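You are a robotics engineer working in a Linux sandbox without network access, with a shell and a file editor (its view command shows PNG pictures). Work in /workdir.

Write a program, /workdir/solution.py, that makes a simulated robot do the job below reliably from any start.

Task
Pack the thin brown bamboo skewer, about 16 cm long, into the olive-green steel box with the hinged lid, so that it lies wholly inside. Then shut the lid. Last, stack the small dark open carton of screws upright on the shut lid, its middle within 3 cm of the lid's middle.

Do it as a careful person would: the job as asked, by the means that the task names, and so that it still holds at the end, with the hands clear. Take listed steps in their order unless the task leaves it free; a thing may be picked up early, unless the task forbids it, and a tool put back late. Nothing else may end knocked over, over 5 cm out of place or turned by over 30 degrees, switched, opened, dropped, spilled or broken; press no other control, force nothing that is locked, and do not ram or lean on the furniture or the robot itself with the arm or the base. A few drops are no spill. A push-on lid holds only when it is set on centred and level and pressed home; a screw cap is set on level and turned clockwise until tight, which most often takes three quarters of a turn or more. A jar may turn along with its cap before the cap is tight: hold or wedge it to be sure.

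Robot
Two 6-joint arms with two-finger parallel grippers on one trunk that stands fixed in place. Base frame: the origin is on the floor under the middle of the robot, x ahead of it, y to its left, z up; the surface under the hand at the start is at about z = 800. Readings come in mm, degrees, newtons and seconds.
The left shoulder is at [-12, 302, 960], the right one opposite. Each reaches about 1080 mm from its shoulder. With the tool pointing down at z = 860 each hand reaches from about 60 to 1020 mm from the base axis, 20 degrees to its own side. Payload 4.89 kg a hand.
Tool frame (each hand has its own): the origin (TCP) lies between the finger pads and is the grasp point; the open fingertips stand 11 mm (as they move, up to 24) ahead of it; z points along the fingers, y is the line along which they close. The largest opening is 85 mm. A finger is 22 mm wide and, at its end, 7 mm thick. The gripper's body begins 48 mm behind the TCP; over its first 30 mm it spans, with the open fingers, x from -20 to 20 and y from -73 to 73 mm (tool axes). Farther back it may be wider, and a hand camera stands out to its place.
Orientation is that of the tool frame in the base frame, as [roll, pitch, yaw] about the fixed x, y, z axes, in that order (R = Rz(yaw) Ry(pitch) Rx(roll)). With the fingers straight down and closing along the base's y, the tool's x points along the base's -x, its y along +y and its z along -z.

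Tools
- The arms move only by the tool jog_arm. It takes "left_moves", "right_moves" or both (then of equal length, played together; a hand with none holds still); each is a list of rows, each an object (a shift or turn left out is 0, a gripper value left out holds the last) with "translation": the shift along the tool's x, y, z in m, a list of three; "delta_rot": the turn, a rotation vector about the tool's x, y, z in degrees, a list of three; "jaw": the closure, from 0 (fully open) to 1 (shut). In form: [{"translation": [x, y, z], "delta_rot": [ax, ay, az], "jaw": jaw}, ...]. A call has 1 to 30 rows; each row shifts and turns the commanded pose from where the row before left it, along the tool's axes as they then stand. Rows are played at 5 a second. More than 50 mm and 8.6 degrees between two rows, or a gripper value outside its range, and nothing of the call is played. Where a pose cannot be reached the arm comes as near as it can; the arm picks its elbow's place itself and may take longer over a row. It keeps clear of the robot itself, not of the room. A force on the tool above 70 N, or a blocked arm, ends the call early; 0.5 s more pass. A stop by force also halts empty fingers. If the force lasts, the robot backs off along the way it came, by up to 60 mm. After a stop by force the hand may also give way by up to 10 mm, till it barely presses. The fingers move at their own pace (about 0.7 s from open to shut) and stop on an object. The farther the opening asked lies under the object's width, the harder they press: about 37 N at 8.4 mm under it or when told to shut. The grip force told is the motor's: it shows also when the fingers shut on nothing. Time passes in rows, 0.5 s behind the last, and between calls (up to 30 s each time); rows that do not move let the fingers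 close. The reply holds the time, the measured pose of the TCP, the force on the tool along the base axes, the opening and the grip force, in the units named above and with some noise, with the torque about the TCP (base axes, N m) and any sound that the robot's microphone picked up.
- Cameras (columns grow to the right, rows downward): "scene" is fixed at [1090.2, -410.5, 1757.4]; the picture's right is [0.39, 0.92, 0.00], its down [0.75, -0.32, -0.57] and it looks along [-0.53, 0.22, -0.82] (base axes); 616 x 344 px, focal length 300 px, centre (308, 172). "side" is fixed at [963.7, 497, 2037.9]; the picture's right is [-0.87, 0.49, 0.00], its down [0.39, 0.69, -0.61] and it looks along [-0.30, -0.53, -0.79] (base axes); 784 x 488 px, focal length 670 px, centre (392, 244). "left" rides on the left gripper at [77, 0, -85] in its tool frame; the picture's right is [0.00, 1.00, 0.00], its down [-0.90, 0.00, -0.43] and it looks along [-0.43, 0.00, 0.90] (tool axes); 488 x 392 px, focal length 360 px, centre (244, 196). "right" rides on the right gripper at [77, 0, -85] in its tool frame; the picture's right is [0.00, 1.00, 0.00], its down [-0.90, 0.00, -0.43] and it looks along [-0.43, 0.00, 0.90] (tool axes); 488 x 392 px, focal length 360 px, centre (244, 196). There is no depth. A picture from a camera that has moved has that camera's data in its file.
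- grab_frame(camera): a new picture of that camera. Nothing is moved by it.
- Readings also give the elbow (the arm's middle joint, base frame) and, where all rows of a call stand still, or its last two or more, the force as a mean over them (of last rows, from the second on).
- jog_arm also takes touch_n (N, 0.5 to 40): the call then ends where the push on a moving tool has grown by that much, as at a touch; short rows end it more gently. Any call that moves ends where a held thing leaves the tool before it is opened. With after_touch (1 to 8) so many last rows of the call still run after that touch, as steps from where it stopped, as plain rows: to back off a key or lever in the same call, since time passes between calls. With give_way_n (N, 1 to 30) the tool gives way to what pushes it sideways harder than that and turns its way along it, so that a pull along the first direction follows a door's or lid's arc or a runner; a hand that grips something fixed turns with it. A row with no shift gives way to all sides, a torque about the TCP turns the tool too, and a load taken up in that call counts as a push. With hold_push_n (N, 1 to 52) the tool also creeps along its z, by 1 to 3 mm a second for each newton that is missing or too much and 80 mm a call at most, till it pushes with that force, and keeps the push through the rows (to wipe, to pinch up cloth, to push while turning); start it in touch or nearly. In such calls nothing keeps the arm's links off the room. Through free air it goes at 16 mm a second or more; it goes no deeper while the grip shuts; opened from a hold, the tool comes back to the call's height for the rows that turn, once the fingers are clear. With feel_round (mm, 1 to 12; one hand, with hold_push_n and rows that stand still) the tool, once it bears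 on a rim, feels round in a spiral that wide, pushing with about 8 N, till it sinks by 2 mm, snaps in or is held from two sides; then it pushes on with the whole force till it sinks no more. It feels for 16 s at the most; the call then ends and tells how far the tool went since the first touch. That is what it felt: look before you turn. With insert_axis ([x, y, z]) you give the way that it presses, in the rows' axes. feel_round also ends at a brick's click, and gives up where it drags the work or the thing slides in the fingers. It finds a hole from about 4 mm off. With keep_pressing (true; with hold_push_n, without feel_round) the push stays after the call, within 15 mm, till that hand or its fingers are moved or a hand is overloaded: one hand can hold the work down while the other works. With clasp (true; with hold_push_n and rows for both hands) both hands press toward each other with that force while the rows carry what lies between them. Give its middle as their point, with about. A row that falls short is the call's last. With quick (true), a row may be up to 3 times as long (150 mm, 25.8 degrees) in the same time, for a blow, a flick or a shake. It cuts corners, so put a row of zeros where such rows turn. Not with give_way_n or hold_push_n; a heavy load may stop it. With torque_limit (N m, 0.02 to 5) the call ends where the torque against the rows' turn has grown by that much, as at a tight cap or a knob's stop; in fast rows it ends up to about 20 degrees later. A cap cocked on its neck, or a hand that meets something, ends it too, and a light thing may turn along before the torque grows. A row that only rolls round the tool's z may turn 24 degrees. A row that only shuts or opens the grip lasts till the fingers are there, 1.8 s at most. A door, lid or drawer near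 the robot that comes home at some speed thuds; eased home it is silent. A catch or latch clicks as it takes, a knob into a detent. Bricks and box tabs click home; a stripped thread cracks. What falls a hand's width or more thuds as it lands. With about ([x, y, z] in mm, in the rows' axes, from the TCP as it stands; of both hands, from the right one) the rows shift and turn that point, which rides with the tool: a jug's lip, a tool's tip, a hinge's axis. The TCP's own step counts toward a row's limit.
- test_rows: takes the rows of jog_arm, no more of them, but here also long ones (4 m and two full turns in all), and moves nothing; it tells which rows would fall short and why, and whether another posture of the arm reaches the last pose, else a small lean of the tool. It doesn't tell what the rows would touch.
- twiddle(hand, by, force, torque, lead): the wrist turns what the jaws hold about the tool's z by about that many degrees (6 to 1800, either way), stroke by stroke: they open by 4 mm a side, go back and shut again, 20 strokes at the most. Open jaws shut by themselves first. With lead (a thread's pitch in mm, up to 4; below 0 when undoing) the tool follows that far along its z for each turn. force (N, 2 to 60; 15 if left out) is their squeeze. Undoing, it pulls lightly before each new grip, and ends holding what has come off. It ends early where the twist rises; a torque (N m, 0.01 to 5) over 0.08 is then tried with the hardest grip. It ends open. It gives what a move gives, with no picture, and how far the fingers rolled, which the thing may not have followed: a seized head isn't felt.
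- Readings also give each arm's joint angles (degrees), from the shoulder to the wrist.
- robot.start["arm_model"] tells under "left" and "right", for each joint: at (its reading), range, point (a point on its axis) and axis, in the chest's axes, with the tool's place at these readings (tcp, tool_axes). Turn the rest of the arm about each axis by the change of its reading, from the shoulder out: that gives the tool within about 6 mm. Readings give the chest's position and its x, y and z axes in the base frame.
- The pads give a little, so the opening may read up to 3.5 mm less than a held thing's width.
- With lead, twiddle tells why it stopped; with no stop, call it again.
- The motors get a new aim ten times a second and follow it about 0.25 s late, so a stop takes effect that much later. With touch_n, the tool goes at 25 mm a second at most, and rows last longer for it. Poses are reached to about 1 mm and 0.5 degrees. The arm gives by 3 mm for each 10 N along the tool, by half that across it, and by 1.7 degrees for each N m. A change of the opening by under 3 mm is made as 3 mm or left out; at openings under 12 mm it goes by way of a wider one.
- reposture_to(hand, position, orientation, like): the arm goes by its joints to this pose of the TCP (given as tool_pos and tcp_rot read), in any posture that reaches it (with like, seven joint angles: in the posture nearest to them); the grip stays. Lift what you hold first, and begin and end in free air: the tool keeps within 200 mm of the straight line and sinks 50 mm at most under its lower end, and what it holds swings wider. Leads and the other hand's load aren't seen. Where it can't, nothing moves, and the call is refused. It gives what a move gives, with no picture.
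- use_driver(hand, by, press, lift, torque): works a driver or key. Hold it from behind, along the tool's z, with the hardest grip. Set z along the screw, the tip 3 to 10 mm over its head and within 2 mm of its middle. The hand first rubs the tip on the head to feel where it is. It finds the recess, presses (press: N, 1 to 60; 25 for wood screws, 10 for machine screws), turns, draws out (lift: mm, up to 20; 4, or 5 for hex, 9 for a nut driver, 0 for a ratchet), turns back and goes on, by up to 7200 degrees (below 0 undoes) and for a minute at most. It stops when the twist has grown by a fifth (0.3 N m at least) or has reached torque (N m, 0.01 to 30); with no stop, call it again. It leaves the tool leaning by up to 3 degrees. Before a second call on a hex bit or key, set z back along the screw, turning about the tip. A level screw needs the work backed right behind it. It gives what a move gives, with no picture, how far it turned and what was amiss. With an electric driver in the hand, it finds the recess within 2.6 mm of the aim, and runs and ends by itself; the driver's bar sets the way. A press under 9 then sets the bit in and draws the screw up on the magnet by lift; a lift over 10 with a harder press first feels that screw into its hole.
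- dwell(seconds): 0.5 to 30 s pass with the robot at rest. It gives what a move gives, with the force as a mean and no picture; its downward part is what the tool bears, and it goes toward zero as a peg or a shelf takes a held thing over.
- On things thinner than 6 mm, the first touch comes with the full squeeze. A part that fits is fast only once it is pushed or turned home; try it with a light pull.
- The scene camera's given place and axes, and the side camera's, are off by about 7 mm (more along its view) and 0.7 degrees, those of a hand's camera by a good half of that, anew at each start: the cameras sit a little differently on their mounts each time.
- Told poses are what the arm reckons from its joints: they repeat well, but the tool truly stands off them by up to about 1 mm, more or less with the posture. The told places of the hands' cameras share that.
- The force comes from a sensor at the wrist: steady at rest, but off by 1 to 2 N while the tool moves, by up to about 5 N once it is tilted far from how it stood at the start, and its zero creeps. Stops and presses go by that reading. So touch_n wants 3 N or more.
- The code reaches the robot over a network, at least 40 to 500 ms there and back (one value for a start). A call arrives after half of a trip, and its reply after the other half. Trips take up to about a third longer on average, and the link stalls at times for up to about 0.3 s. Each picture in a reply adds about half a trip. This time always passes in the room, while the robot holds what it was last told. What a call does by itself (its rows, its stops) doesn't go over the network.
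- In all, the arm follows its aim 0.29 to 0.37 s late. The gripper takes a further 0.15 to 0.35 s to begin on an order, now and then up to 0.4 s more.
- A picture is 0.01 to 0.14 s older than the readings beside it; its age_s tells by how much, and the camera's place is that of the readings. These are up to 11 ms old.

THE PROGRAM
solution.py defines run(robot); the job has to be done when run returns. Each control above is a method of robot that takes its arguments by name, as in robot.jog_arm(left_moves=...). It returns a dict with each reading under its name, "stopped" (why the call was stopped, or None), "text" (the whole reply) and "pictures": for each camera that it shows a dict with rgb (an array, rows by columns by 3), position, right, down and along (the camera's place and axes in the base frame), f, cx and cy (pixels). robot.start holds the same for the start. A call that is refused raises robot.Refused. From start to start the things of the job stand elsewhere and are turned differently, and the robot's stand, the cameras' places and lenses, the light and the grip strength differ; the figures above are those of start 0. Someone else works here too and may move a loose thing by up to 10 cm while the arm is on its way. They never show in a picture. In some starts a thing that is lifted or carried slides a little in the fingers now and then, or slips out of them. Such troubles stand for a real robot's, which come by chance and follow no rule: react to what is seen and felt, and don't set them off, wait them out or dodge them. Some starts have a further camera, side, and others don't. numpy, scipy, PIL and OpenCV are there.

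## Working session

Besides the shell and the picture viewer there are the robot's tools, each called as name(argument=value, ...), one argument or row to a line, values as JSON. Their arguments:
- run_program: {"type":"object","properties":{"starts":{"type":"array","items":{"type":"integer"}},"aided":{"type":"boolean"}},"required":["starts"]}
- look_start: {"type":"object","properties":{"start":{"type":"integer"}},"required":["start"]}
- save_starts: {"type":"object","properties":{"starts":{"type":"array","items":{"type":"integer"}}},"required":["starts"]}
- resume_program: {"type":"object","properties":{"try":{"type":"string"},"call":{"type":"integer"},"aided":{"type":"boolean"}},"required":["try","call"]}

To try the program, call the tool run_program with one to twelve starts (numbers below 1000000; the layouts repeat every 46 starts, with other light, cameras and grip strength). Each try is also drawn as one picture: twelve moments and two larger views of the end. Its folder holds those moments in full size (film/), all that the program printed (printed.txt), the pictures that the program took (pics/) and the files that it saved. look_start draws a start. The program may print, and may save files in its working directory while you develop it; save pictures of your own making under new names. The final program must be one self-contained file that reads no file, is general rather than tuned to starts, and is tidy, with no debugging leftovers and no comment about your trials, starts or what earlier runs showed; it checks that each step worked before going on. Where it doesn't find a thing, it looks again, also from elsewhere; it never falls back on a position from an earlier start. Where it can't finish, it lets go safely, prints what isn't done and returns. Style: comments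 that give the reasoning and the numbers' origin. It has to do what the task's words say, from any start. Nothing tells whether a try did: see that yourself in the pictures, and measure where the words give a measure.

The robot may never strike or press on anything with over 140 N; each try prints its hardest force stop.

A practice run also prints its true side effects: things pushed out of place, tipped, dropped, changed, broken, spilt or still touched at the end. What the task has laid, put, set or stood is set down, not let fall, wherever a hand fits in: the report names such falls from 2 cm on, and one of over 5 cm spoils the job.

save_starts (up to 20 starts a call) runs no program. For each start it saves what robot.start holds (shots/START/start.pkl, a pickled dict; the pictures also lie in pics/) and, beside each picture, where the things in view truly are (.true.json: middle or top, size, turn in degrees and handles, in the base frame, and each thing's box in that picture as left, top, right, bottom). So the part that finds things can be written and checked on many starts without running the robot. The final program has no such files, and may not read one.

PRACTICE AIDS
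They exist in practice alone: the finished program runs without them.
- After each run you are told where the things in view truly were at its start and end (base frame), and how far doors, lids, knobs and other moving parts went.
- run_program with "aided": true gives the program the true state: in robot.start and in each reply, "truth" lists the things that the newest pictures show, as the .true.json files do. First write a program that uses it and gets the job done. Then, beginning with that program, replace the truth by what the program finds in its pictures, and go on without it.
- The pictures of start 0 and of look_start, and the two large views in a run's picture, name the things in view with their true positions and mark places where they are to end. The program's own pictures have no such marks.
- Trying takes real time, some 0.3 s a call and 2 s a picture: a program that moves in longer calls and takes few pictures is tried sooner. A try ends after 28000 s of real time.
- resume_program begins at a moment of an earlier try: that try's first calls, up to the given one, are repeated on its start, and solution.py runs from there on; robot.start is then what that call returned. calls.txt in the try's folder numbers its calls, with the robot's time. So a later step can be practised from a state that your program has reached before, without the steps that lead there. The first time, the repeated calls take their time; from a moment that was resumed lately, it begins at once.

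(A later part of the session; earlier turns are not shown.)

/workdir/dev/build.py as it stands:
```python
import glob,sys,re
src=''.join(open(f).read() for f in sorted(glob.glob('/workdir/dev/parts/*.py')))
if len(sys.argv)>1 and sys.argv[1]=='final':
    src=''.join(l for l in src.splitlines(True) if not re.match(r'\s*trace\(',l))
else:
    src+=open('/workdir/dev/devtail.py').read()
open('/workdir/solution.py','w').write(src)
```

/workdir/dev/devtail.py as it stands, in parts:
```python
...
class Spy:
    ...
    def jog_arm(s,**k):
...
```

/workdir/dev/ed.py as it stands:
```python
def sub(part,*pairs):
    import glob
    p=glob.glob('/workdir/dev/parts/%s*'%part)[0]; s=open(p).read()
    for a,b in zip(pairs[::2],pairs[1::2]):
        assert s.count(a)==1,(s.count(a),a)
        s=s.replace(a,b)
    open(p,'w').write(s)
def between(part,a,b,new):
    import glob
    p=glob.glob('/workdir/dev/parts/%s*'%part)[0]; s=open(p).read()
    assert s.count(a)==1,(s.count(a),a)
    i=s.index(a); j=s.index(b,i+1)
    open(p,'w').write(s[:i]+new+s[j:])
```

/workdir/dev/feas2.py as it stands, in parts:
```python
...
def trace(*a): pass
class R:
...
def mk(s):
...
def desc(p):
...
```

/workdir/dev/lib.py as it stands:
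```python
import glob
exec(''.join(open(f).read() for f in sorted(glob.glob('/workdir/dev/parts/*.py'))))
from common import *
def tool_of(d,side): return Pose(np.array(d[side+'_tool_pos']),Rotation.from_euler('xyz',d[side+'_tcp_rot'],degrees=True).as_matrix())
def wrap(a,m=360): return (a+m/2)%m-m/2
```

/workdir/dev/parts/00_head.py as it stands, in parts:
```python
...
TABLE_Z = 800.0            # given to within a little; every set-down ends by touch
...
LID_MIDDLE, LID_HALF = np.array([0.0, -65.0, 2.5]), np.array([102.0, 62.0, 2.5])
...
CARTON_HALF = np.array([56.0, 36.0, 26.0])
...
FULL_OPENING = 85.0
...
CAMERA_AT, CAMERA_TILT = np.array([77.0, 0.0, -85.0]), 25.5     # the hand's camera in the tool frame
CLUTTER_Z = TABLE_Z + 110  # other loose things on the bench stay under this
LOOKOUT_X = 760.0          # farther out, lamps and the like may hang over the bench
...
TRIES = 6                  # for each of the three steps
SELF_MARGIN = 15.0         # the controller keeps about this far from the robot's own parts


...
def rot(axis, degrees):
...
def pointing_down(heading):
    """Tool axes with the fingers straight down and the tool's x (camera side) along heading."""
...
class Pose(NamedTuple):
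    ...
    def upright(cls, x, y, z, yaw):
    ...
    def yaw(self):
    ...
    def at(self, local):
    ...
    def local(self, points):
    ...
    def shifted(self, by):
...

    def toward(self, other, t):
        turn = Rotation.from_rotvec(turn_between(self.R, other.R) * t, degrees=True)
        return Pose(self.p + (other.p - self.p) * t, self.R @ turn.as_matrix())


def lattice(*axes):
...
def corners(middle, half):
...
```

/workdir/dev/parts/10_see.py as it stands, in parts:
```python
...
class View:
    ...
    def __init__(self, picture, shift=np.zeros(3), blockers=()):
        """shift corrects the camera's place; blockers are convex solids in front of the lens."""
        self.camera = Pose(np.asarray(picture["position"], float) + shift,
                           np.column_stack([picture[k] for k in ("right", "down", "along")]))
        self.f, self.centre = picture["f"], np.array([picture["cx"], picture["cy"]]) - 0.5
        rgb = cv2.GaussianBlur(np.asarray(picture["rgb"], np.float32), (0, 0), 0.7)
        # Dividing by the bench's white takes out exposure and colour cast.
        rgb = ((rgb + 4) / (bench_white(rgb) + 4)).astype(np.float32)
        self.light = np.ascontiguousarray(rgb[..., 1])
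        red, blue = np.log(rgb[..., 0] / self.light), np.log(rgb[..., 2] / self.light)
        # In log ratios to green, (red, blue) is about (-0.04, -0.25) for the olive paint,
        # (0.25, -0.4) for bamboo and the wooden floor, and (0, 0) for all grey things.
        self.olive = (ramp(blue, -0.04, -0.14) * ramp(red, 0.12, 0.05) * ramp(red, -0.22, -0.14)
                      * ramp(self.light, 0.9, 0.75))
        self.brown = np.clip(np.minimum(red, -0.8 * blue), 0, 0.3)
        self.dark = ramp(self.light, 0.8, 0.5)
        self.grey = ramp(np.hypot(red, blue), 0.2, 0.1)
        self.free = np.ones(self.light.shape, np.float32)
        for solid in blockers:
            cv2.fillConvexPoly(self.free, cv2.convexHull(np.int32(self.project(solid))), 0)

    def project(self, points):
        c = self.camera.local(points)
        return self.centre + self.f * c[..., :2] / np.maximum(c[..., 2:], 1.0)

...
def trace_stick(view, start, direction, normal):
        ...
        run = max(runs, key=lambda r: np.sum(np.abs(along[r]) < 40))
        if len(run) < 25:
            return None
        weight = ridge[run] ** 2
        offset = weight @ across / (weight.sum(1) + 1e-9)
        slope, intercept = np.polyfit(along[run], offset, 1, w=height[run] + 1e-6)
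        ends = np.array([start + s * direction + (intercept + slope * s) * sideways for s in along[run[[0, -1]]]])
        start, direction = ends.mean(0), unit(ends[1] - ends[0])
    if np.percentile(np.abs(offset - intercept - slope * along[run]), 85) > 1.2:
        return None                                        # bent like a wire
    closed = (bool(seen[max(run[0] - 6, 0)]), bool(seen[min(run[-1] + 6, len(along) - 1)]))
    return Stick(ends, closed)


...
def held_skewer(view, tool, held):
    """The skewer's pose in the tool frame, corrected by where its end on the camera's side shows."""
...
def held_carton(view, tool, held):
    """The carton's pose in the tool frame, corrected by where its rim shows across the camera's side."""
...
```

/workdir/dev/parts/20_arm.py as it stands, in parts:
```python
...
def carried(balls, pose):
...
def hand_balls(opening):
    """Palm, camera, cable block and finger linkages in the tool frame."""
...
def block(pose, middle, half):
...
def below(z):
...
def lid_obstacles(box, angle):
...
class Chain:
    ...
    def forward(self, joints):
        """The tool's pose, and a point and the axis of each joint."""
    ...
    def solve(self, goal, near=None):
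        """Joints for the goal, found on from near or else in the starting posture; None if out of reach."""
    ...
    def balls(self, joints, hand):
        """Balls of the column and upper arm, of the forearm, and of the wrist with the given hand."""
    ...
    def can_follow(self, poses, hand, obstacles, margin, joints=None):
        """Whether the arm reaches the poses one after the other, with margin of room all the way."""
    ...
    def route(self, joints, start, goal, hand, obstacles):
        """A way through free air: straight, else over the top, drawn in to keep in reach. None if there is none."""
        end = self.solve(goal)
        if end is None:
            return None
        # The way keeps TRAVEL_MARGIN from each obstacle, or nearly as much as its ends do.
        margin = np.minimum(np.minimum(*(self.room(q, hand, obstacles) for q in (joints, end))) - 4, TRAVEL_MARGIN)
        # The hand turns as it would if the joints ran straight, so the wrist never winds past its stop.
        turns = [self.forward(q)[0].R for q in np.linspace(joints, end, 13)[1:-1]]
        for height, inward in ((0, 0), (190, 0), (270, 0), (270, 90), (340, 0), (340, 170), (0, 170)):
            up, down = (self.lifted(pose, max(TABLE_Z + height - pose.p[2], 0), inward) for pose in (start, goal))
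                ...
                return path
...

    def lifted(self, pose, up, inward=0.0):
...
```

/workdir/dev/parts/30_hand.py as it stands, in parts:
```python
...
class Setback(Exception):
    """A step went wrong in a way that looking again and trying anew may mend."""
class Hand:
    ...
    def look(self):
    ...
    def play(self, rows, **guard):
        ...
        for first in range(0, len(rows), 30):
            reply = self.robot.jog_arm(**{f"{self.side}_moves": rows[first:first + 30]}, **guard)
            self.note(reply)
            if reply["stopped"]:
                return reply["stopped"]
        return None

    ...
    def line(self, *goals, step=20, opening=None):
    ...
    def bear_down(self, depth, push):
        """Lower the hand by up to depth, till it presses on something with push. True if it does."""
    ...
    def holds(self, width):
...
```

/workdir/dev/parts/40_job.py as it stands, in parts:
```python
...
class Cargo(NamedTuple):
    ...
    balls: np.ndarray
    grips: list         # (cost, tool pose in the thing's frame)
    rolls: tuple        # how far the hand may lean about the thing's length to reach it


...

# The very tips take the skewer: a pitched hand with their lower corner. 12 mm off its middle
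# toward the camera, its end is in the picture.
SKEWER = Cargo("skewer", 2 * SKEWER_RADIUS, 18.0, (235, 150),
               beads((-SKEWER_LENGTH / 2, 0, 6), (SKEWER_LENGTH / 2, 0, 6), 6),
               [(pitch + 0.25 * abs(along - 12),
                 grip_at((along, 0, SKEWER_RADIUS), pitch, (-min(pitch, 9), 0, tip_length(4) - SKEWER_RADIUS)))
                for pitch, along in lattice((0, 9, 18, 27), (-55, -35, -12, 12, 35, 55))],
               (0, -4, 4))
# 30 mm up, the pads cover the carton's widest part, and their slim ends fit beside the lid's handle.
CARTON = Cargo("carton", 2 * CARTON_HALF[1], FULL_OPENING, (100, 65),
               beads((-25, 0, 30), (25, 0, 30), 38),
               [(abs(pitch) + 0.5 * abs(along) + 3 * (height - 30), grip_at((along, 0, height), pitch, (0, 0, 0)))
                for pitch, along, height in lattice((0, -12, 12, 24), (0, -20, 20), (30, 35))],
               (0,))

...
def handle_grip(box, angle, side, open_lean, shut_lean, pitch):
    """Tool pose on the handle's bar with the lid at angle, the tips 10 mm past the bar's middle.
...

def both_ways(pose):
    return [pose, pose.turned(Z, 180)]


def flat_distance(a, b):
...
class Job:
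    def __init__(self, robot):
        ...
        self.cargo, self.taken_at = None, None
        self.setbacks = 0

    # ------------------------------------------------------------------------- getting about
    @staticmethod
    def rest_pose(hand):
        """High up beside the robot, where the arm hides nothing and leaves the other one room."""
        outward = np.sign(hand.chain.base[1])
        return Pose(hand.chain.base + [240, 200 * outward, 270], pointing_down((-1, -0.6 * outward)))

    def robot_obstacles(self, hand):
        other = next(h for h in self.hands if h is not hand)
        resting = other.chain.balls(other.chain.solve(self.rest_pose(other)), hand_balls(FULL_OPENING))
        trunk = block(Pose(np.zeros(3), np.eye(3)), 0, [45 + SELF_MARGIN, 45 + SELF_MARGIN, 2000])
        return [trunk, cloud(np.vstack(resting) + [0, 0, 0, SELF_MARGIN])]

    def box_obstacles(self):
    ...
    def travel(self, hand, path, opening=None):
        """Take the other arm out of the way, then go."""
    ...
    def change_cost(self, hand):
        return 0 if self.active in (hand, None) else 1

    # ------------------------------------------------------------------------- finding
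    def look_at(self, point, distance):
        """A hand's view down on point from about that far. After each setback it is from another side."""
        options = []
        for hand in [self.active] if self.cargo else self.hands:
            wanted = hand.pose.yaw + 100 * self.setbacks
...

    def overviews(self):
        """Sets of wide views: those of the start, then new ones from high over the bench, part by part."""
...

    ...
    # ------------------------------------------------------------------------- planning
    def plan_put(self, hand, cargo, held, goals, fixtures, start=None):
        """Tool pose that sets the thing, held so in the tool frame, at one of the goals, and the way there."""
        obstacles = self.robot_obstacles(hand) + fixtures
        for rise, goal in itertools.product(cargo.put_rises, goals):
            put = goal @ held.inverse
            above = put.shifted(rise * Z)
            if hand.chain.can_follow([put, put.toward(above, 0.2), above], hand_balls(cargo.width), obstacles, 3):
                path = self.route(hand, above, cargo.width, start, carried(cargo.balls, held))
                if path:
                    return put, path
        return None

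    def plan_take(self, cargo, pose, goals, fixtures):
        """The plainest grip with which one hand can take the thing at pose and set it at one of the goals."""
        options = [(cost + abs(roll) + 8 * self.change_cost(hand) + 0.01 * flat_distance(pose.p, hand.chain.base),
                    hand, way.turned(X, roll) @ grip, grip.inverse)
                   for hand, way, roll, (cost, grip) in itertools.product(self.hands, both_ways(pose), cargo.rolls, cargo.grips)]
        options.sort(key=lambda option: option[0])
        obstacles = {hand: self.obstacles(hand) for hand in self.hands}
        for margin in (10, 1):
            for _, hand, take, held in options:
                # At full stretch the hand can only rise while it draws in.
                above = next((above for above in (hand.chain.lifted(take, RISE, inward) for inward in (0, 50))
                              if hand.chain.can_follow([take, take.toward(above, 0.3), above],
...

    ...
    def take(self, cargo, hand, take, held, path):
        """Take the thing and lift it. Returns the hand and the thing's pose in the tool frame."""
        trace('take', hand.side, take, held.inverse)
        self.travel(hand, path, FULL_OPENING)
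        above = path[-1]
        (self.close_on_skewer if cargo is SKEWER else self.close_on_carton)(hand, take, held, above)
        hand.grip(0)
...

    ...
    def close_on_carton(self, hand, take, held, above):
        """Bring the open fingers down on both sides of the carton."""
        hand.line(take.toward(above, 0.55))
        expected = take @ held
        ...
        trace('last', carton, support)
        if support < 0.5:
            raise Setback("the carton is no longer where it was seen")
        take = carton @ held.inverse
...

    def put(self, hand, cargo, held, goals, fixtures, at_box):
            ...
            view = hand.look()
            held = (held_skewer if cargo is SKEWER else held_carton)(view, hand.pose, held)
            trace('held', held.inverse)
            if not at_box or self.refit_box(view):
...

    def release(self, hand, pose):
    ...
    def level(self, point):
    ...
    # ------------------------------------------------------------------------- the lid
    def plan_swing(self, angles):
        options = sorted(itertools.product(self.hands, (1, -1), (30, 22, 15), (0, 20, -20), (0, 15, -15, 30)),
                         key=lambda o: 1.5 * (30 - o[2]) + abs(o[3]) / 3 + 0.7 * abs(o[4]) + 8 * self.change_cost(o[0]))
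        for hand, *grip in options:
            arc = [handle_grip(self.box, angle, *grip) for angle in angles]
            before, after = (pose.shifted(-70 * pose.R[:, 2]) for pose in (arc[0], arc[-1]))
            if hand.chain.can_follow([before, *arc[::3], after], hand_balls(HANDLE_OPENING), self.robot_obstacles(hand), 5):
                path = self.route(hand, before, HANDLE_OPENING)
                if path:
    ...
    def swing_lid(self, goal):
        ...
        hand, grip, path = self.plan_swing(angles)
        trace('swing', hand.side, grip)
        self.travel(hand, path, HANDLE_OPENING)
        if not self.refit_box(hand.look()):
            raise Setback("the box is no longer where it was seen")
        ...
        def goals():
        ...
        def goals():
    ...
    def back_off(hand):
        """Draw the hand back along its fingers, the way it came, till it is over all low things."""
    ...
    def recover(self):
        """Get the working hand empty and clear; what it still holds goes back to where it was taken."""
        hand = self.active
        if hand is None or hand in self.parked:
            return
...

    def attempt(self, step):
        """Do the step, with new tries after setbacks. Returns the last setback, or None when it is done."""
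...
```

```bash
cd /workdir/dev; cat > q.py <<'EOF'
from feas2 import *
J,sk,ct=mk(43)
r,l=J.hands
ql=np.array([-65.0,-25.8,96.7,70.8,90,-34.4])
for qr in (np.array([57.7,9.1,96.4,117.1,106.1,137.5]),np.array([65,8,104,126,117,151.])):
  A=r.chain.balls(qr,hand_balls(85)); B=l.chain.balls(ql,hand_balls(85))
  for i,a in enumerate(A):
    for j,b in enumerate(B):
        D=cdist(a[:,:3],b[:,:3])-a[:,3:]-b[:,3]; k=np.unravel_index(D.argmin(),D.shape)
        if D.min()<120: print(i,j,D.min().round(),a[k[0]].round(),b[k[1]].round())
  print(r.chain.forward(qr)[1].round())
print(l.chain.forward(ql)[1].round())
print(r.chain.limits)
EOF
python3 q.py
```

```text
2 0 60.0 [ 237.  110. 1295.   44.] [ 107.  194. 1343.   58.]
[[  60. -420.  960.]
 [ -57. -346.  960.]
 [  90. -360. 1380.]
 [ 292.  -40. 1275.]
 [ 185.   28. 1275.]
 [ 271.  112. 1201.]]
2 0 26.0 [ 158.  107. 1258.   44.] [ 119.  220. 1284.   52.]
[[  60. -420.  960.]
 [ -65. -362.  960.]
 [  79. -364. 1381.]
 [ 232.  -34. 1234.]
 [ 117.   20. 1234.]
 [ 209.  108. 1172.]]
[[  60.  420.  960.]
 [ 185.  362.  960.]
 [ -12.  249. 1343.]
 [ 145.  585. 1471.]
 [ 260.  531. 1471.]
 [ 302.  622. 1371.]]
[[-164.  164.]
 [ -89.  106.]
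 [  16.  158.]
 [ -60.  267.]
 [  30.  150.]
 [-169.  169.]]
```

```bash
cd /workdir/runs/012_start43; ls . pics film
```

```text
.:
calls.txt
film
film.png
pics
printed.txt
solution.py

film:
00_0s.png
01_17s.png
02_39s.png
03_57s.png
04_74s.png
05_89s.png
06_117s.png
07_134s.png
08_153s.png
09_174s.png
10_214s.png
11_224s.png

pics:
106_scene.json
106_scene.png
```

View /workdir/runs/012_start43/pics/106_scene.png

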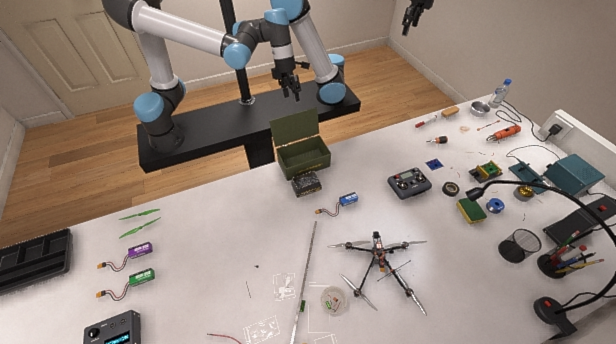

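View /workdir/runs/012_start43/film/11_224s.png

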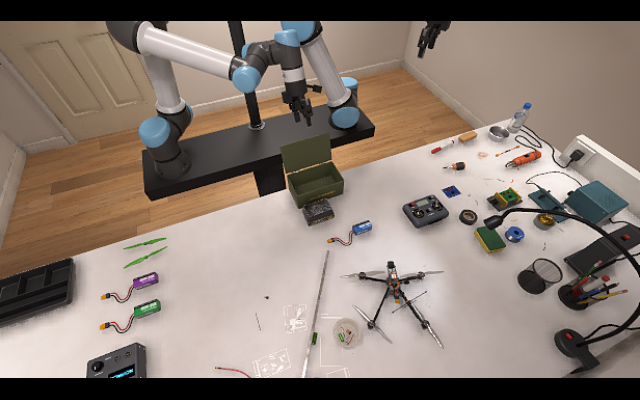

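```bash
cd /workdir/dev; cat > e4.py <<'EOF'
from ed import *
sub('00',"""SELF_MARGIN = 15.0         # the controller keeps about this far from the robot's own parts
""","""SELF_MARGIN = 15.0         # the controller keeps an arm about this far from itself and the trunk,
ARM_MARGIN = 65.0          # and this far from the other arm
""",
"""    def toward(self, other, t):""","""    def headed(self, yaw):
        \"\"\"The same place and lean, turned about the vertical to this yaw.\"\"\"
        return Pose(self.p, rot(Z, yaw - self.yaw) @ self.R)

    def toward(self, other, t):""")
sub('10',"""    if np.percentile(np.abs(offset - intercept - slope * along[run]), 85) > 1.2:
        return None                                        # bent like a wire
""","""    if np.percentile(np.abs(offset - intercept - slope * along[run]), 85) > 1.2:
        return None                                        # bent like a wire
    if np.median(flank[run]) > 0.1:
        return None                                        # a joint or grain of the wooden floor
""")
sub('20',"""        # The hand turns as it would if the joints ran straight, so the wrist never winds past its stop.
        turns = [self.forward(q)[0].R for q in np.linspace(joints, end, 13)[1:-1]]
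""","""        # The hand turns the way round that it would if the joints ran straight, so the wrist never
        # winds past its stop. Its lean changes evenly, so what is level at both ends stays level.
        turns = [start.headed(0).toward(goal.headed(0), t).headed(self.forward(joints + t * (end - joints))[0].yaw).R
                 for t in np.linspace(0, 1, 13)[1:-1]]
""")
sub('30',"""            reply = self.robot.jog_arm(**{f"{self.side}_moves": rows[first:first + 30]}, **guard)
""","""            try:
                reply = self.robot.jog_arm(**{f"{self.side}_moves": rows[first:first + 30]}, **guard)
            except self.robot.Refused as refusal:
                raise Setback(f"a move was refused ({refusal})") from refusal
""")
sub('10',"""        for solid in blockers:
            cv2.fillConvexPoly(self.free, cv2.convexHull(np.int32(self.project(solid))), 0)
""","""        for solid in blockers:
            self.mask(solid)

    def mask(self, solid):
        cv2.fillConvexPoly(self.free, cv2.convexHull(np.int32(self.project(solid))), 0)
""")
sub('40',"""    grips: list         # (cost, tool pose in the thing's frame)
    rolls: tuple        # how far the hand may lean about the thing's length to reach it
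""","""    grips: list         # (cost, tool pose in the thing's frame)
""",
"""# The very tips take the skewer: a pitched hand with their lower corner. 12 mm off its middle
# toward the camera, its end is in the picture.
""","""# The very tips take the skewer: a pitched hand with their lower corner. Light film lies under its
# middle and would crumple or come along, so the best grips are near an end.
""",
"""[(pitch + 0.25 * abs(along - 12),""","""[(pitch + 40 * (abs(along) < 55) - 0.03 * along,""",
"""lattice((0, 9, 18, 27), (-55, -35, -12, 12, 35, 55))],
               (0, -4, 4))""","""lattice((0, 9, 18, 27), (-57, -20, 20, 57))])""",
"""lattice((0, -12, 12, 24), (0, -20, 20), (30, 35))],
               (0,))""","""lattice((0, -12, 12, 24), (0, 20), (30, 35))])""",
"""        self.setbacks = 0

    # ----""","""        self.tried = []             # (hand, pose) of each grasp begun so far
        self.setbacks = 0

    # ----""",
"""        return Pose(hand.chain.base + [240, 200 * outward, 270], pointing_down((-1, -0.6 * outward)))
""","""        rest = Pose(hand.chain.base + [340, 200 * outward, 270], pointing_down((-1, -0.6 * outward)))
        return rest if hand.load is None else Pose(rest.p, hand.pose.headed(rest.yaw).R)
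""",
"""other.chain.solve(self.rest_pose(other)), hand_balls(FULL_OPENING))""","""other.chain.solve(self.rest_pose(other)), other.balls())""",
"""[0, 0, 0, SELF_MARGIN])]""","""[0, 0, 0, ARM_MARGIN])]""",
"""        return 0 if self.active in (hand, None) else 1
""","""        return 0 if self.active in (hand, None) else 1

    def retry_cost(self, hand, pose):
        \"\"\"How often a grasp like this has been begun before; then another one is the better bet.\"\"\"
        return sum(h is hand and np.linalg.norm(p.p - pose.p) < 30 and np.linalg.norm(p.R - pose.R) < 0.5
                   for h, p in self.tried)
""")
between('40',"""        options = []
        for hand in [self.active] if""","""    def overviews""",'''        options, depths, box = [], np.linspace(0, 1, 30), self.box_obstacles()
        # The carton would fill the picture and must not be tipped, so then the other hand looks.
        for hand in [h for h in self.hands if h.load is None or self.cargo is not CARTON]:
            wanted = hand.pose.yaw + 100 * self.setbacks
            for tilt, heading, extra in lattice((10, 25, 40, 52), range(0, 360, 30), (0, 80, 160)):
                axes = pointing_down(rot(Z, heading) @ X) @ rot(Y, CAMERA_TILT - tilt)
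                pose = Pose(point - axes @ (CAMERA_AT + (distance + extra) * rot(Y, -CAMERA_TILT) @ Z), axes)
                # How far the box juts into the cone of sight, which is as wide as the skewer is long.
                ray = np.linspace(pose.at(CAMERA_AT), point, len(depths))
                hidden = max(0, *((80 * depths - obstacle(ray)).max() for obstacle in box))
                cost = (4 * tilt + 0.6 * extra + 0.3 * abs((heading - wanted + 180) % 360 - 180) + 3 * hidden
                        + 70 * self.change_cost(hand) + 0.1 * flat_distance(pose.p, hand.chain.base))
                if max(pose.p[0], pose.at(-200 * Z)[0]) < LOOKOUT_X:
                    options.append((cost, hand, pose))
        for _, hand, pose in sorted(options, key=lambda option: option[0]):
            opening = FULL_OPENING if hand.load is None else None
            obstacles = self.obstacles(hand) + [below(CLUTTER_Z)]
            path = hand.chain.can_follow([pose], hand.balls(opening), obstacles, 20) and self.route(hand, pose, opening)
            if path:
                self.travel(hand, path, opening)
                return hand.look()
        return None

''')
between('40',"""    def plan_put(""","""        obstacles = {hand: self.obstacles(hand)""",'''    def plan_put(self, hand, cargo, held, goals, fixtures, start=None):
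        """The way to a pose over one of the goals, for a thing that has the pose held in the tool frame.

        Returns the tool's pose at that goal, and the way; None if there is none.
        """
        obstacles = self.robot_obstacles(hand) + fixtures
        for rise, goal in itertools.product(cargo.put_rises, goals):
            put = goal @ held.inverse
            above = put.shifted(rise * Z)
            if hand.chain.can_follow([put, put.toward(above, 0.2), above], hand_balls(cargo.width), obstacles, 3):
                lookout = peep_past_carton(above, goal) if cargo is CARTON else above
                path = self.route(hand, lookout, cargo.width, start, carried(cargo.balls, held))
                if path:
                    return put, path
        return None

    def plan_take(self, cargo, pose, goals, fixtures):
        """The plainest grip with which one hand can take the thing at pose and set it at one of the goals."""
        options = [(cost + 8 * self.change_cost(hand) + 12 * self.retry_cost(hand, way @ grip)
                    + 0.01 * flat_distance(pose.p, hand.chain.base), hand, way @ grip, grip.inverse)
                   for hand, way, (cost, grip) in itertools.product(self.hands, both_ways(pose), cargo.grips)]
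        options.sort(key=lambda option: option[0])
''')
sub('40',"""def both_ways(pose):""",'''def peep_past_carton(above, goal):
    """The pose above the goal, slid along it till the lid's end shows beyond the held carton.

    The carton leaves only the top quarter of the picture free; that looks 3 degrees back from the tool's z.
    """
    eye, ray = goal.local(above.at(CAMERA_AT)), goal.R.T @ above.R @ rot(Y, -3) @ Z
    seen = eye[0] - eye[2] * ray[0] / ray[2]
    return above.shifted((LID_HALF[0] - seen) * goal.R[:, 0])


def both_ways(pose):''',
"""        self.travel(hand, path, FULL_OPENING)
        above = path[-1]
""","""        self.tried.append((hand, take))
        self.travel(hand, path, FULL_OPENING)
        above = path[-1]
""",
"""        hand.line(take.toward(above, 0.55))""","""        hand.line(take.toward(above, 0.7))""",
"""        if support < 0.5:
            raise Setback("the carton is no""","""        if support < 0.4:
            raise Setback("the carton is no""",
"""            held = (held_skewer if cargo is SKEWER else held_carton)(view, hand.pose, held)
""","""            if cargo is SKEWER:
                held = held_skewer(view, hand.pose, held)
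            else:
                held = held_carton(view, hand.pose, held)
                view.mask((hand.pose @ held).at(corners(Z * CARTON_HALF[2], CARTON_HALF + 1)))
""",
"""                         key=lambda o: 1.5 * (30 - o[2]) + abs(o[3]) / 3 + 0.7 * abs(o[4]) + 8 * self.change_cost(o[0]))
        for hand, *grip in options:
""","""                         key=lambda option: cost(*option))
        for hand, *grip in options:
""",
"""    def plan_swing(self, angles):
""","""    def plan_swing(self, angles):
        \"\"\"The hand, its grip on the handle and its way there, so that it can follow the lid through the angles.\"\"\"
        def cost(hand, side, open_lean, shut_lean, pitch):
            grasp = handle_grip(self.box, angles[0], side, open_lean, shut_lean, pitch)
            return (1.5 * (30 - open_lean) + abs(shut_lean) / 3 + 0.7 * abs(pitch)
                    + 8 * self.change_cost(hand) + 20 * self.retry_cost(hand, grasp))

""",
"""        trace('swing', hand.side, grip)
""","""        trace('swing', hand.side, grip)
        self.tried.append((hand, handle_grip(self.box, angles[0], *grip)))
""")
between('40',"""        hand = self.active
        if hand is None or hand in self.parked:""","""    def attempt(""",'''        hand = next((h for h in self.hands if h.load is not None), self.active)
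        if self.cargo and not hand.holds(self.cargo.width):
            point = hand.pose.p
            self.last_seen[self.cargo.name] = Pose.upright(*point[:2], self.level(point), hand.pose.yaw)
            self.cargo, hand.load = None, None
        if hand and hand.pose.p[2] < TABLE_Z + 230:
            self.back_off(hand)
        if self.cargo:
            over = self.taken_at.shifted(30 * Z)
            path = self.route(hand, hand.chain.lifted(over, 100, 40), self.cargo.width)
            if path:
                self.travel(hand, path)
                hand.line(over)
            if not hand.bear_down(hand.pose.p[2] - TABLE_Z, 1.0):
                raise Setback(f"the {self.cargo.name} can't be set down")
            self.release(hand, hand.pose)
            self.back_off(hand)

''')
EOF
python3 e4.py && time python3 feas2.py
```

```text
0 [526. -63.] 159 [ 946. -134.] [ 487. -240.] | r pitch 0 along 57 z 24 | r[1, 30, 0, 0] | r pitch 0 along 0 z 30 | 0.2
1 [466. 106.] 122 [ 896. -134.] [ 508. -159.] | r pitch 0 along 57 z 24 | r[1, 30, 0, 0] | r pitch 0 along 0 z 30 | 0.2
2 [445.  48.] 103 [ 896. -134.] [ 434. -147.] | r pitch 0 along 57 z 24 | r[1, 30, 0, 0] | r pitch 0 along 0 z 30 | 0.2
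3 [550. 212.] 6 [946. -34.] [494. -94.] | l pitch 27 along -22 z 26 | l[-1, 30, 0, 0] | r pitch 0 along 0 z 30 | 0.8
4 [527. 446.] 93 [896. -34.] [ 530. -146.] | l pitch 0 along 57 z 24 | l[1, 30, 0, 0] | l pitch 0 along 0 z 30 | 0.3
5 [472. 473.] -88 [846. -34.] [ 415. -244.] | l pitch 0 along 57 z 24 | l[1, 30, 0, 0] | l pitch 0 along 0 z 30 | 0.3
6 [561. 180.] -100 [946. -84.] [ 584. -231.] | r pitch 27 along -22 z 26 | l[1, 30, 0, 15] | r pitch 0 along 0 z 30 | 0.8
7 [601.  36.] 64 [946. -84.] [ 618. -205.] | r pitch 27 along -22 z 26 | r[1, 30, 0, 0] | r pitch 0 along 0 z 30 | 0.9
8 [489. -66.] 163 [ 846. -134.] [ 560. -280.] | r pitch 0 along 57 z 24 | r[1, 30, 0, 0] | r pitch 0 along 0 z 30 | 0.2
9 [548. -85.] 31 [ 896. -134.] [ 435. -291.] | r pitch 0 along 57 z 24 | r[-1, 30, 0, 0] | r pitch 0 along 0 z 30 | 0.2
10 [630. 281.] -83 [946. -84.] [589.  -5.] | NONE | l[1, 22, 0, 0] | l pitch 0 along 0 z 30 | 1.4
11 [517. -33.] 30 [896. -34.] [ 421. -277.] | r pitch 0 along 57 z 24 | r[-1, 30, 0, 0] | r pitch 0 along 0 z 30 | 0.3
12 [491.  32.] -179 [ 846. -134.] [ 446. -270.] | r pitch 0 along 57 z 24 | r[1, 30, 0, 0] | r pitch 0 along 0 z 30 | 0.2
13 [507. 412.] -90 [896. -84.] [ 596. -146.] | r pitch 9 along -51 z 25 | l[1, 30, 0, 0] | l pitch 0 along 0 z 30 | 0.5
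14 [499. 196.] 121 [846. -84.] [ 441. -302.] | r pitch 0 along 57 z 24 | r[1, 30, 0, 0] | r pitch 0 along 0 z 30 | 0.2
15 [509.   4.] -11 [946. -34.] [ 670. -139.] | l pitch 18 along -18 z 26 | l[-1, 30, 0, 0] | r pitch 0 along 0 z 30 | 0.8
16 [471.  19.] 93 [846. -34.] [ 435. -193.] | r pitch 0 along 57 z 24 | r[1, 30, 0, 0] | r pitch 0 along 0 z 30 | 0.3
17 [437.  85.] -85 [896. -84.] [ 464. -100.] | r pitch 0 along 57 z 24 | l[1, 30, 0, 0] | r pitch 0 along 0 z 30 | 0.2
18 [423. 328.] -134 [846. -84.] [ 503. -346.] | r pitch 0 along 57 z 24 | r[1, 30, 0, 0] | r pitch 0 along 0 z 30 | 0.2
19 [533. 334.] 66 [ 946. -134.] [628.  42.] | r pitch 0 along 57 z 24 | l[1, 30, 0, 0] | l pitch 0 along 0 z 30 | 0.3
20 [635. -91.] -118 [946. -84.] [ 631. -304.] | l pitch 27 along -22 z 26 | r[1, 30, 0, -15] | r pitch 0 along 0 z 30 | 0.8
21 [569. 176.] 88 [946. -34.] [ 515. -263.] | l pitch 27 along -22 z 26 | r[1, 30, 0, 0] | r pitch 0 along 0 z 30 | 0.9
22 [491. 230.] -74 [896. -34.] [ 491. -143.] | r pitch 0 along 57 z 24 | l[1, 30, 0, 0] | r pitch 0 along 0 z 30 | 0.2
23 [486. 340.] 14 [ 896. -134.] [ 451. -102.] | r pitch 0 along 57 z 24 | l[-1, 30, 0, 0] | l pitch 0 along 0 z 30 | 0.3
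24 [560.  40.] 13 [896. -34.] [ 414. -209.] | r pitch 0 along 57 z 24 | l[-1, 30, 0, 0] | r pitch 0 along 0 z 30 | 0.3
25 [508.  37.] 87 [ 896. -134.] [ 501. -289.] | r pitch 0 along 57 z 24 | r[1, 30, 0, 0] | r pitch 0 along 0 z 30 | 0.2
26 [460. 185.] 122 [846. -34.] [ 441. -219.] | r pitch 0 along 57 z 24 | r[1, 30, 0, 0] | r pitch 0 along 0 z 30 | 0.2
27 [531. 433.] 128 [ 946. -134.] [ 661. -182.] | NONE | l[1, 30, 0, 0] | l pitch 0 along 0 z 30 | 1.5
28 [570. 123.] -81 [896. -34.] [446.  81.] | r pitch 0 along 57 z 24 | l[1, 30, 0, 15] | NONE | 0.7
29 [514. 222.] 57 [896. -84.] [ 439. -316.] | r pitch 0 along 57 z 24 | l[1, 30, 0, 0] | r pitch 0 along 0 z 30 | 0.2
30 [527. 434.] -10 [896. -34.] [495. -47.] | l pitch 0 along 57 z 24 | l[1, 30, 0, 0] | l pitch 0 along 0 z 30 | 0.3
31 [460.  68.] -103 [846. -84.] [ 404. -175.] | r pitch 0 along 57 z 24 | r[1, 30, 0, 0] | r pitch 0 along 0 z 30 | 0.2
32 [438. 441.] -51 [846. -34.] [ 426. -155.] | l pitch 0 along 57 z 24 | l[1, 30, 0, 0] | l pitch 0 along 0 z 30 | 0.3
33 [580. 169.] -68 [ 946. -134.] [ 616. -258.] | r pitch 9 along -51 z 25 | l[1, 30, 0, 0] | r pitch 0 along 0 z 30 | 0.3
34 [492.  63.] 90 [846. -84.] [ 459. -241.] | r pitch 0 along 57 z 24 | r[1, 30, 0, 0] | r pitch 0 along 0 z 30 | 0.2
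35 [550.  49.] -177 [896. -84.] [ 579. -213.] | r pitch 0 along 57 z 24 | r[1, 30, 0, 0] | r pitch 0 along 0 z 30 | 0.2
36 [505.  56.] 161 [896. -84.] [ 475. -207.] | r pitch 0 along 57 z 24 | r[1, 30, 0, 0] | r pitch 0 along 0 z 30 | 0.2
37 [464. 172.] -151 [ 846. -134.] [375.   1.] | r pitch 0 along 57 z 24 | r[1, 30, 0, 0] | l pitch 0 along 0 z 30 | 0.2
38 [544.  97.] 49 [896. -84.] [ 607. -363.] | r pitch 0 along 57 z 24 | r[-1, 30, 0, 0] | r pitch 0 along 0 z 30 | 0.2
39 [485. 169.] -93 [846. -34.] [412. -43.] | r pitch 0 along 57 z 24 | l[1, 30, 0, 0] | r pitch 0 along 0 z 30 | 0.2
40 [507. 491.] 88 [846. -84.] [535.  83.] | l pitch 0 along 57 z 24 | l[1, 30, 0, 30] | l pitch 0 along 0 z 30 | 0.5
41 [400.  48.] -84 [846. -84.] [ 460. -357.] | r pitch 0 along 57 z 24 | r[1, 30, 0, 0] | r pitch 0 along 0 z 30 | 0.2
42 [610. 320.] -79 [946. -84.] [ 514. -113.] | NONE | l[1, 30, 0, 15] | l pitch 0 along 0 z 30 | 1.3
43 [441. 111.] 91 [ 896. -134.] [561.  73.] | r pitch 0 along 57 z 24 | l[1, 30, 0, 0] | NONE | 0.6
44 [ 611. -122.] -103 [946. -84.] [ 506. -361.] | l pitch 27 along -22 z 26 | r[1, 30, 0, -15] | r pitch 0 along 0 z 30 | 0.8
45 [476. 387.] -87 [846. -84.] [ 363. -209.] | r pitch 0 along 57 z 24 | l[1, 30, 0, 0] | l pitch 0 along 0 z 30 | 0.3
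real	0m22.773s
user	0m22.613s
sys	0m0.384s
```

```bash
cd /workdir/dev; cat > e5.py <<'EOF'
from ed import *
sub('40',"""[(pitch + 40 * (abs(along) < 55) - 0.03 * along,""","""[(pitch - 0.03 * along,""",
"""(-57, -20, 20, 57)""","""(-57, 57)""",
"so the best grips are near an end.","so the grip is near an end.")
EOF
python3 e5.py; cat > q.py <<'EOF'
from feas2 import *
for s in (3,6,7,10,15,20,21,27,42,44):
    J,sk,ct=mk(s)
    ends=[block(J.box,[sg*98.5,0,42.5],[1.5,60,42.5]) for sg in(-1,1)]+lid_obstacles(J.box,105)
    a=desc(J.plan_take(SKEWER,sk,both_ways(J.box.shifted(4*Z)),ends))
    out=[]
    for yaw in (0,60,120):
        spot=Pose.upright(740,-60,800,yaw)
        out.append(desc(J.plan_take(SKEWER,sk,both_ways(spot),J.box_obstacles()))+' > '+desc(J.plan_take(SKEWER,spot,both_ways(J.box.shifted(4*Z)),ends)))
    print(s,sk.p[:2],a,out)
EOF
python3 q.py; python3 build.py
```

```text
3 [946. -34.] NONE ['l pitch 18 along -55 z 26 > r pitch 0 along 57 z 24', 'l pitch 18 along -55 z 26 > r pitch 0 along 57 z 24', 'l pitch 18 along -55 z 26 > r pitch 0 along 57 z 24']
6 [946. -84.] NONE ['r pitch 27 along -59 z 26 > r pitch 0 along 57 z 24', 'r pitch 27 along -59 z 26 > r pitch 0 along 57 z 24', 'r pitch 27 along -59 z 26 > r pitch 0 along 57 z 24']
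7 [946. -84.] NONE ['l pitch 18 along -55 z 26 > r pitch 0 along 57 z 24', 'l pitch 18 along -55 z 26 > r pitch 0 along 57 z 24', 'l pitch 18 along -55 z 26 > r pitch 0 along 57 z 24']
10 [946. -84.] NONE ['r pitch 27 along -59 z 26 > r pitch 0 along 57 z 24', 'r pitch 27 along -59 z 26 > r pitch 0 along 57 z 24', 'r pitch 27 along -59 z 26 > r pitch 0 along 57 z 24']
15 [946. -34.] NONE ['NONE > r pitch 0 along 57 z 24', 'l pitch 18 along -55 z 26 > r pitch 0 along 57 z 24', 'NONE > r pitch 0 along 57 z 24']
20 [946. -84.] NONE ['NONE > NONE', 'NONE > NONE', 'NONE > NONE']
21 [946. -34.] NONE ['l pitch 18 along -55 z 26 > r pitch 0 along 57 z 24', 'l pitch 18 along -55 z 26 > r pitch 0 along 57 z 24', 'l pitch 18 along -55 z 26 > r pitch 0 along 57 z 24']
27 [ 946. -134.] NONE ['r pitch 9 along -51 z 25 > l pitch 0 along 57 z 24', 'r pitch 9 along -51 z 25 > l pitch 0 along 57 z 24', 'r pitch 9 along -51 z 25 > l pitch 0 along 57 z 24']
42 [946. -84.] NONE ['l pitch 18 along -55 z 26 > l pitch 0 along 57 z 24', 'l pitch 18 along -55 z 26 > l pitch 0 along 57 z 24', 'l pitch 18 along -55 z 26 > l pitch 0 along 57 z 24']
44 [946. -84.] NONE ['NONE > NONE', 'l pitch 27 along -59 z 26 > NONE', 'NONE > NONE']
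```

run_program(
  starts=[4,3,20,43],
  aided=true,
)

```text
start 4: the program ran to its end; ended at 167 s after 70 calls; force stops 0; side effects: none; picture: runs/013_start4/film.png
truly, at the start (base frame, mm): long bamboo skewer middle [896.0, -34.0, 802.0], turned -51.0 degrees; steel battery box middle [527.0, 446.0, 842.0], turned 93.0 degrees; battery box lid middle [444.0, 442.0, 949.0], turned to 105.0 degrees (shut 0.0, open 105.0); box of wood screws middle [530.0, -146.0, 826.0], turned -90.0 degrees
truly, at the end (base frame, mm): long bamboo skewer middle [529.0, 450.0, 806.0], turned -87.0 degrees; steel battery box middle [528.0, 446.0, 842.0], turned 92.0 degrees; battery box lid middle [531.0, 446.0, 890.0], turned to -0.0 degrees (shut 0.0, open 105.0); box of wood screws middle [511.0, 446.0, 917.0], turned -88.0 degrees
truly, parts that move: battery box lid turns from 0 (shut) to 105 (open) degrees: 105 at the start, -0 to 105 on the way, -0 at the end; arming switch slides from 0 (shut) to 10 (open) mm: 0 at the start, 0 to 0 on the way, 0 at the end; pitch stick turns from -26 (shut) to 26 (open) degrees: 0 at the start, 0 to 0 on the way, 0 at the end; beeper switch slides from 0 (shut) to 10 (open) mm: 0 at the start, 0 to 0 on the way, 0 at the end; radio power switch slides from 0 (shut) to 10 (open) mm: 0 at the start, 0 to 0 on the way, 0 at the end; throttle stick turns from -26 (shut) to 26 (open) degrees: -26 at the start, -26 to -26 on the way, -26 at the end; front left motor turns from 0 (shut) to 360 (open) degrees: -0 at the start, -0 to -0 on the way, -0 at the end; rear left motor turns from 0 (shut) to 360 (open) degrees: 0 at the start, 0 to 0 on the way, 0 at the end
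Setback: the left arm fell short of its goal (out of reach).
Done: the skewer is packed, the lid shut and the carton stacked on it.

start 3: the program ran to its end; ended at 210 s after 96 calls; force stops 0; side effects: none; picture: runs/013_start3/film.png
truly, at the start (base frame, mm): long bamboo skewer middle [946.0, -34.0, 802.0], turned -51.0 degrees; steel battery box middle [550.0, 212.0, 842.0], turned 6.0 degrees; battery box lid middle [542.0, 295.0, 949.0], turned to 105.0 degrees (shut 0.0, open 105.0); box of wood screws middle [494.0, -94.0, 826.0], turned -90.0 degrees; anticlockwise spare propeller middle [480.0, -460.0, 803.0], turned -96.0 degrees; clockwise spare propeller middle [540.0, -460.0, 803.0], turned -78.0 degrees; flight battery middle [640.0, -460.0, 814.0], turned -90.0 degrees; purple battery plug middle [640.0, -589.0, 804.0], turned 0.0 degrees; red lead of the purple battery middle [651.0, -536.0, 804.0]
truly, at the end (base frame, mm): long bamboo skewer middle [554.0, 212.0, 806.0], turned -174.0 degrees; steel battery box middle [550.0, 210.0, 842.0], turned 6.0 degrees; battery box lid middle [551.0, 208.0, 890.0], turned to -0.0 degrees (shut 0.0, open 105.0); box of wood screws middle [549.0, 233.0, 917.0], turned -174.0 degrees
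truly, parts that move: battery box lid turns from 0 (shut) to 105 (open) degrees: 105 at the start, -0 to 105 on the way, -0 at the end; throttle stick turns from -26 (shut) to 26 (open) degrees: -26 at the start, -26 to -26 on the way, -26 at the end; pitch stick turns from -26 (shut) to 26 (open) degrees: 0 at the start, 0 to 0 on the way, 0 at the end; board holder thumbscrew turns from 0 (shut) to 300 (open) degrees: 300 at the start, 300 to 300 on the way, 300 at the end; flight camera turns from 0 (shut) to 50 (open) degrees: 17 at the start, 17 to 17 on the way, 17 at the end; front right motor turns from 0 (shut) to 360 (open) degrees: -0 at the start, -0 to -0 on the way, -0 at the end; moving jaw of the board holder slides from -2 (shut) to 3 (open) mm: -0.3 at the start, -0.3 to -0.3 on the way, -0.3 at the end; radio power switch slides from 0 (shut) to 10 (open) mm: 0 at the start, 0 to 0 on the way, 0 at the end
Done: the skewer is packed, the lid shut and the carton stacked on it.

start 20: the program ran to its end; ended at 196 s after 87 calls; force stops 0; side effects: none; picture: runs/013_start20/film.png
truly, at the start (base frame, mm): long bamboo skewer middle [946.0, -84.0, 802.0], turned -51.0 degrees; steel battery box middle [635.0, -91.0, 842.0], turned -118.0 degrees; battery box lid middle [709.0, -130.0, 949.0], turned to 105.0 degrees (shut 0.0, open 105.0); box of wood screws middle [631.0, -304.0, 826.0], turned -90.0 degrees
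truly, at the end (base frame, mm): long bamboo skewer middle [635.0, -91.0, 806.0], turned -117.0 degrees; steel battery box middle [635.0, -93.0, 842.0], turned -117.0 degrees; battery box lid middle [633.0, -92.0, 890.0], turned to -0.0 degrees (shut 0.0, open 105.0); box of wood screws middle [656.0, -102.0, 917.0], turned 63.0 degrees; anticlockwise spare propeller middle [480.0, -510.0, 803.0], turned -96.0 degrees
truly, parts that move: battery box lid turns from 0 (shut) to 105 (open) degrees: 105 at the start, -0 to 105 on the way, -0 at the end; front left motor turns from 0 (shut) to 360 (open) degrees: -0 at the start, -0 to -0 on the way, -0 at the end; flight camera turns from 0 (shut) to 50 (open) degrees: 17 at the start, 17 to 17 on the way, 17 at the end; arming switch slides from 0 (shut) to 10 (open) mm: 0 at the start, 0 to 0 on the way, 0 at the end; charger mode dial turns from 0 (shut) to 120 (open) degrees: 120 at the start, 120 to 120 on the way, 120 at the end
Setback: the left arm fell short of its goal (stopped in row 28 (left hand): the held thing left the tool; the commanded pose is now the measured one).
Done: the skewer is packed, the lid shut and the carton stacked on it.

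start 43: the program ran to its end; ended at 230 s after 85 calls; force stops 0; side effects: none; picture: runs/013_start43/film.png
truly, at the start (base frame, mm): long bamboo skewer middle [896.0, -134.0, 802.0], turned -51.0 degrees; steel battery box middle [441.0, 111.0, 842.0], turned 91.0 degrees; battery box lid middle [358.0, 110.0, 949.0], turned to 105.0 degrees (shut 0.0, open 105.0); box of wood screws middle [561.0, 73.0, 826.0], turned -90.0 degrees; arming switch middle [679.0, 420.0, 840.0], slid to 0.0 (shut 0.0, open 10.0); pitch stick middle [723.0, 417.0, 851.0], turned to 0.0 degrees (shut -26.0, open 26.0); beeper switch middle [679.0, 510.0, 840.0], slid to 0.0 (shut 0.0, open 10.0); throttle stick middle [714.0, 503.0, 849.0], turned to -26.0 degrees (shut -26.0, open 26.0); radio power switch middle [727.0, 465.0, 840.0], slid to 0.0 (shut 0.0, open 10.0)
truly, at the end (base frame, mm): long bamboo skewer middle [443.0, 108.0, 806.0], turned 89.0 degrees; steel battery box middle [442.0, 114.0, 842.0], turned 90.0 degrees; battery box lid middle [444.0, 114.0, 890.0], turned to -0.0 degrees (shut 0.0, open 105.0); box of wood screws middle [425.0, 114.0, 917.0], turned 92.0 degrees; anticlockwise spare propeller middle [430.0, -560.0, 803.0], turned -96.0 degrees; clockwise spare propeller middle [490.0, -560.0, 803.0], turned -78.0 degrees; marker pen middle [430.0, 760.0, 809.0], turned -80.0 degrees
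truly, parts that move: battery box lid turns from 0 (shut) to 105 (open) degrees: 105 at the start, -0 to 105 on the way, -0 at the end; arming switch slides from 0 (shut) to 10 (open) mm: 0 at the start, 0 to 0 on the way, 0 at the end; pitch stick turns from -26 (shut) to 26 (open) degrees: 0 at the start, 0 to 0 on the way, 0 at the end; beeper switch slides from 0 (shut) to 10 (open) mm: 0 at the start, 0 to 0 on the way, 0 at the end; throttle stick turns from -26 (shut) to 26 (open) degrees: -26 at the start, -26 to -26 on the way, -26 at the end; radio power switch slides from 0 (shut) to 10 (open) mm: 0 at the start, 0 to 0 on the way, 0 at the end; front left motor turns from 0 (shut) to 360 (open) degrees: -0 at the start, -0 to -0 on the way, -0 at the end; tape lock slides from 0 (shut) to 5 (open) mm: 0 at the start, 0 to 0 on the way, 0 at the end
Done: the skewer is packed, the lid shut and the carton stacked on it.
```

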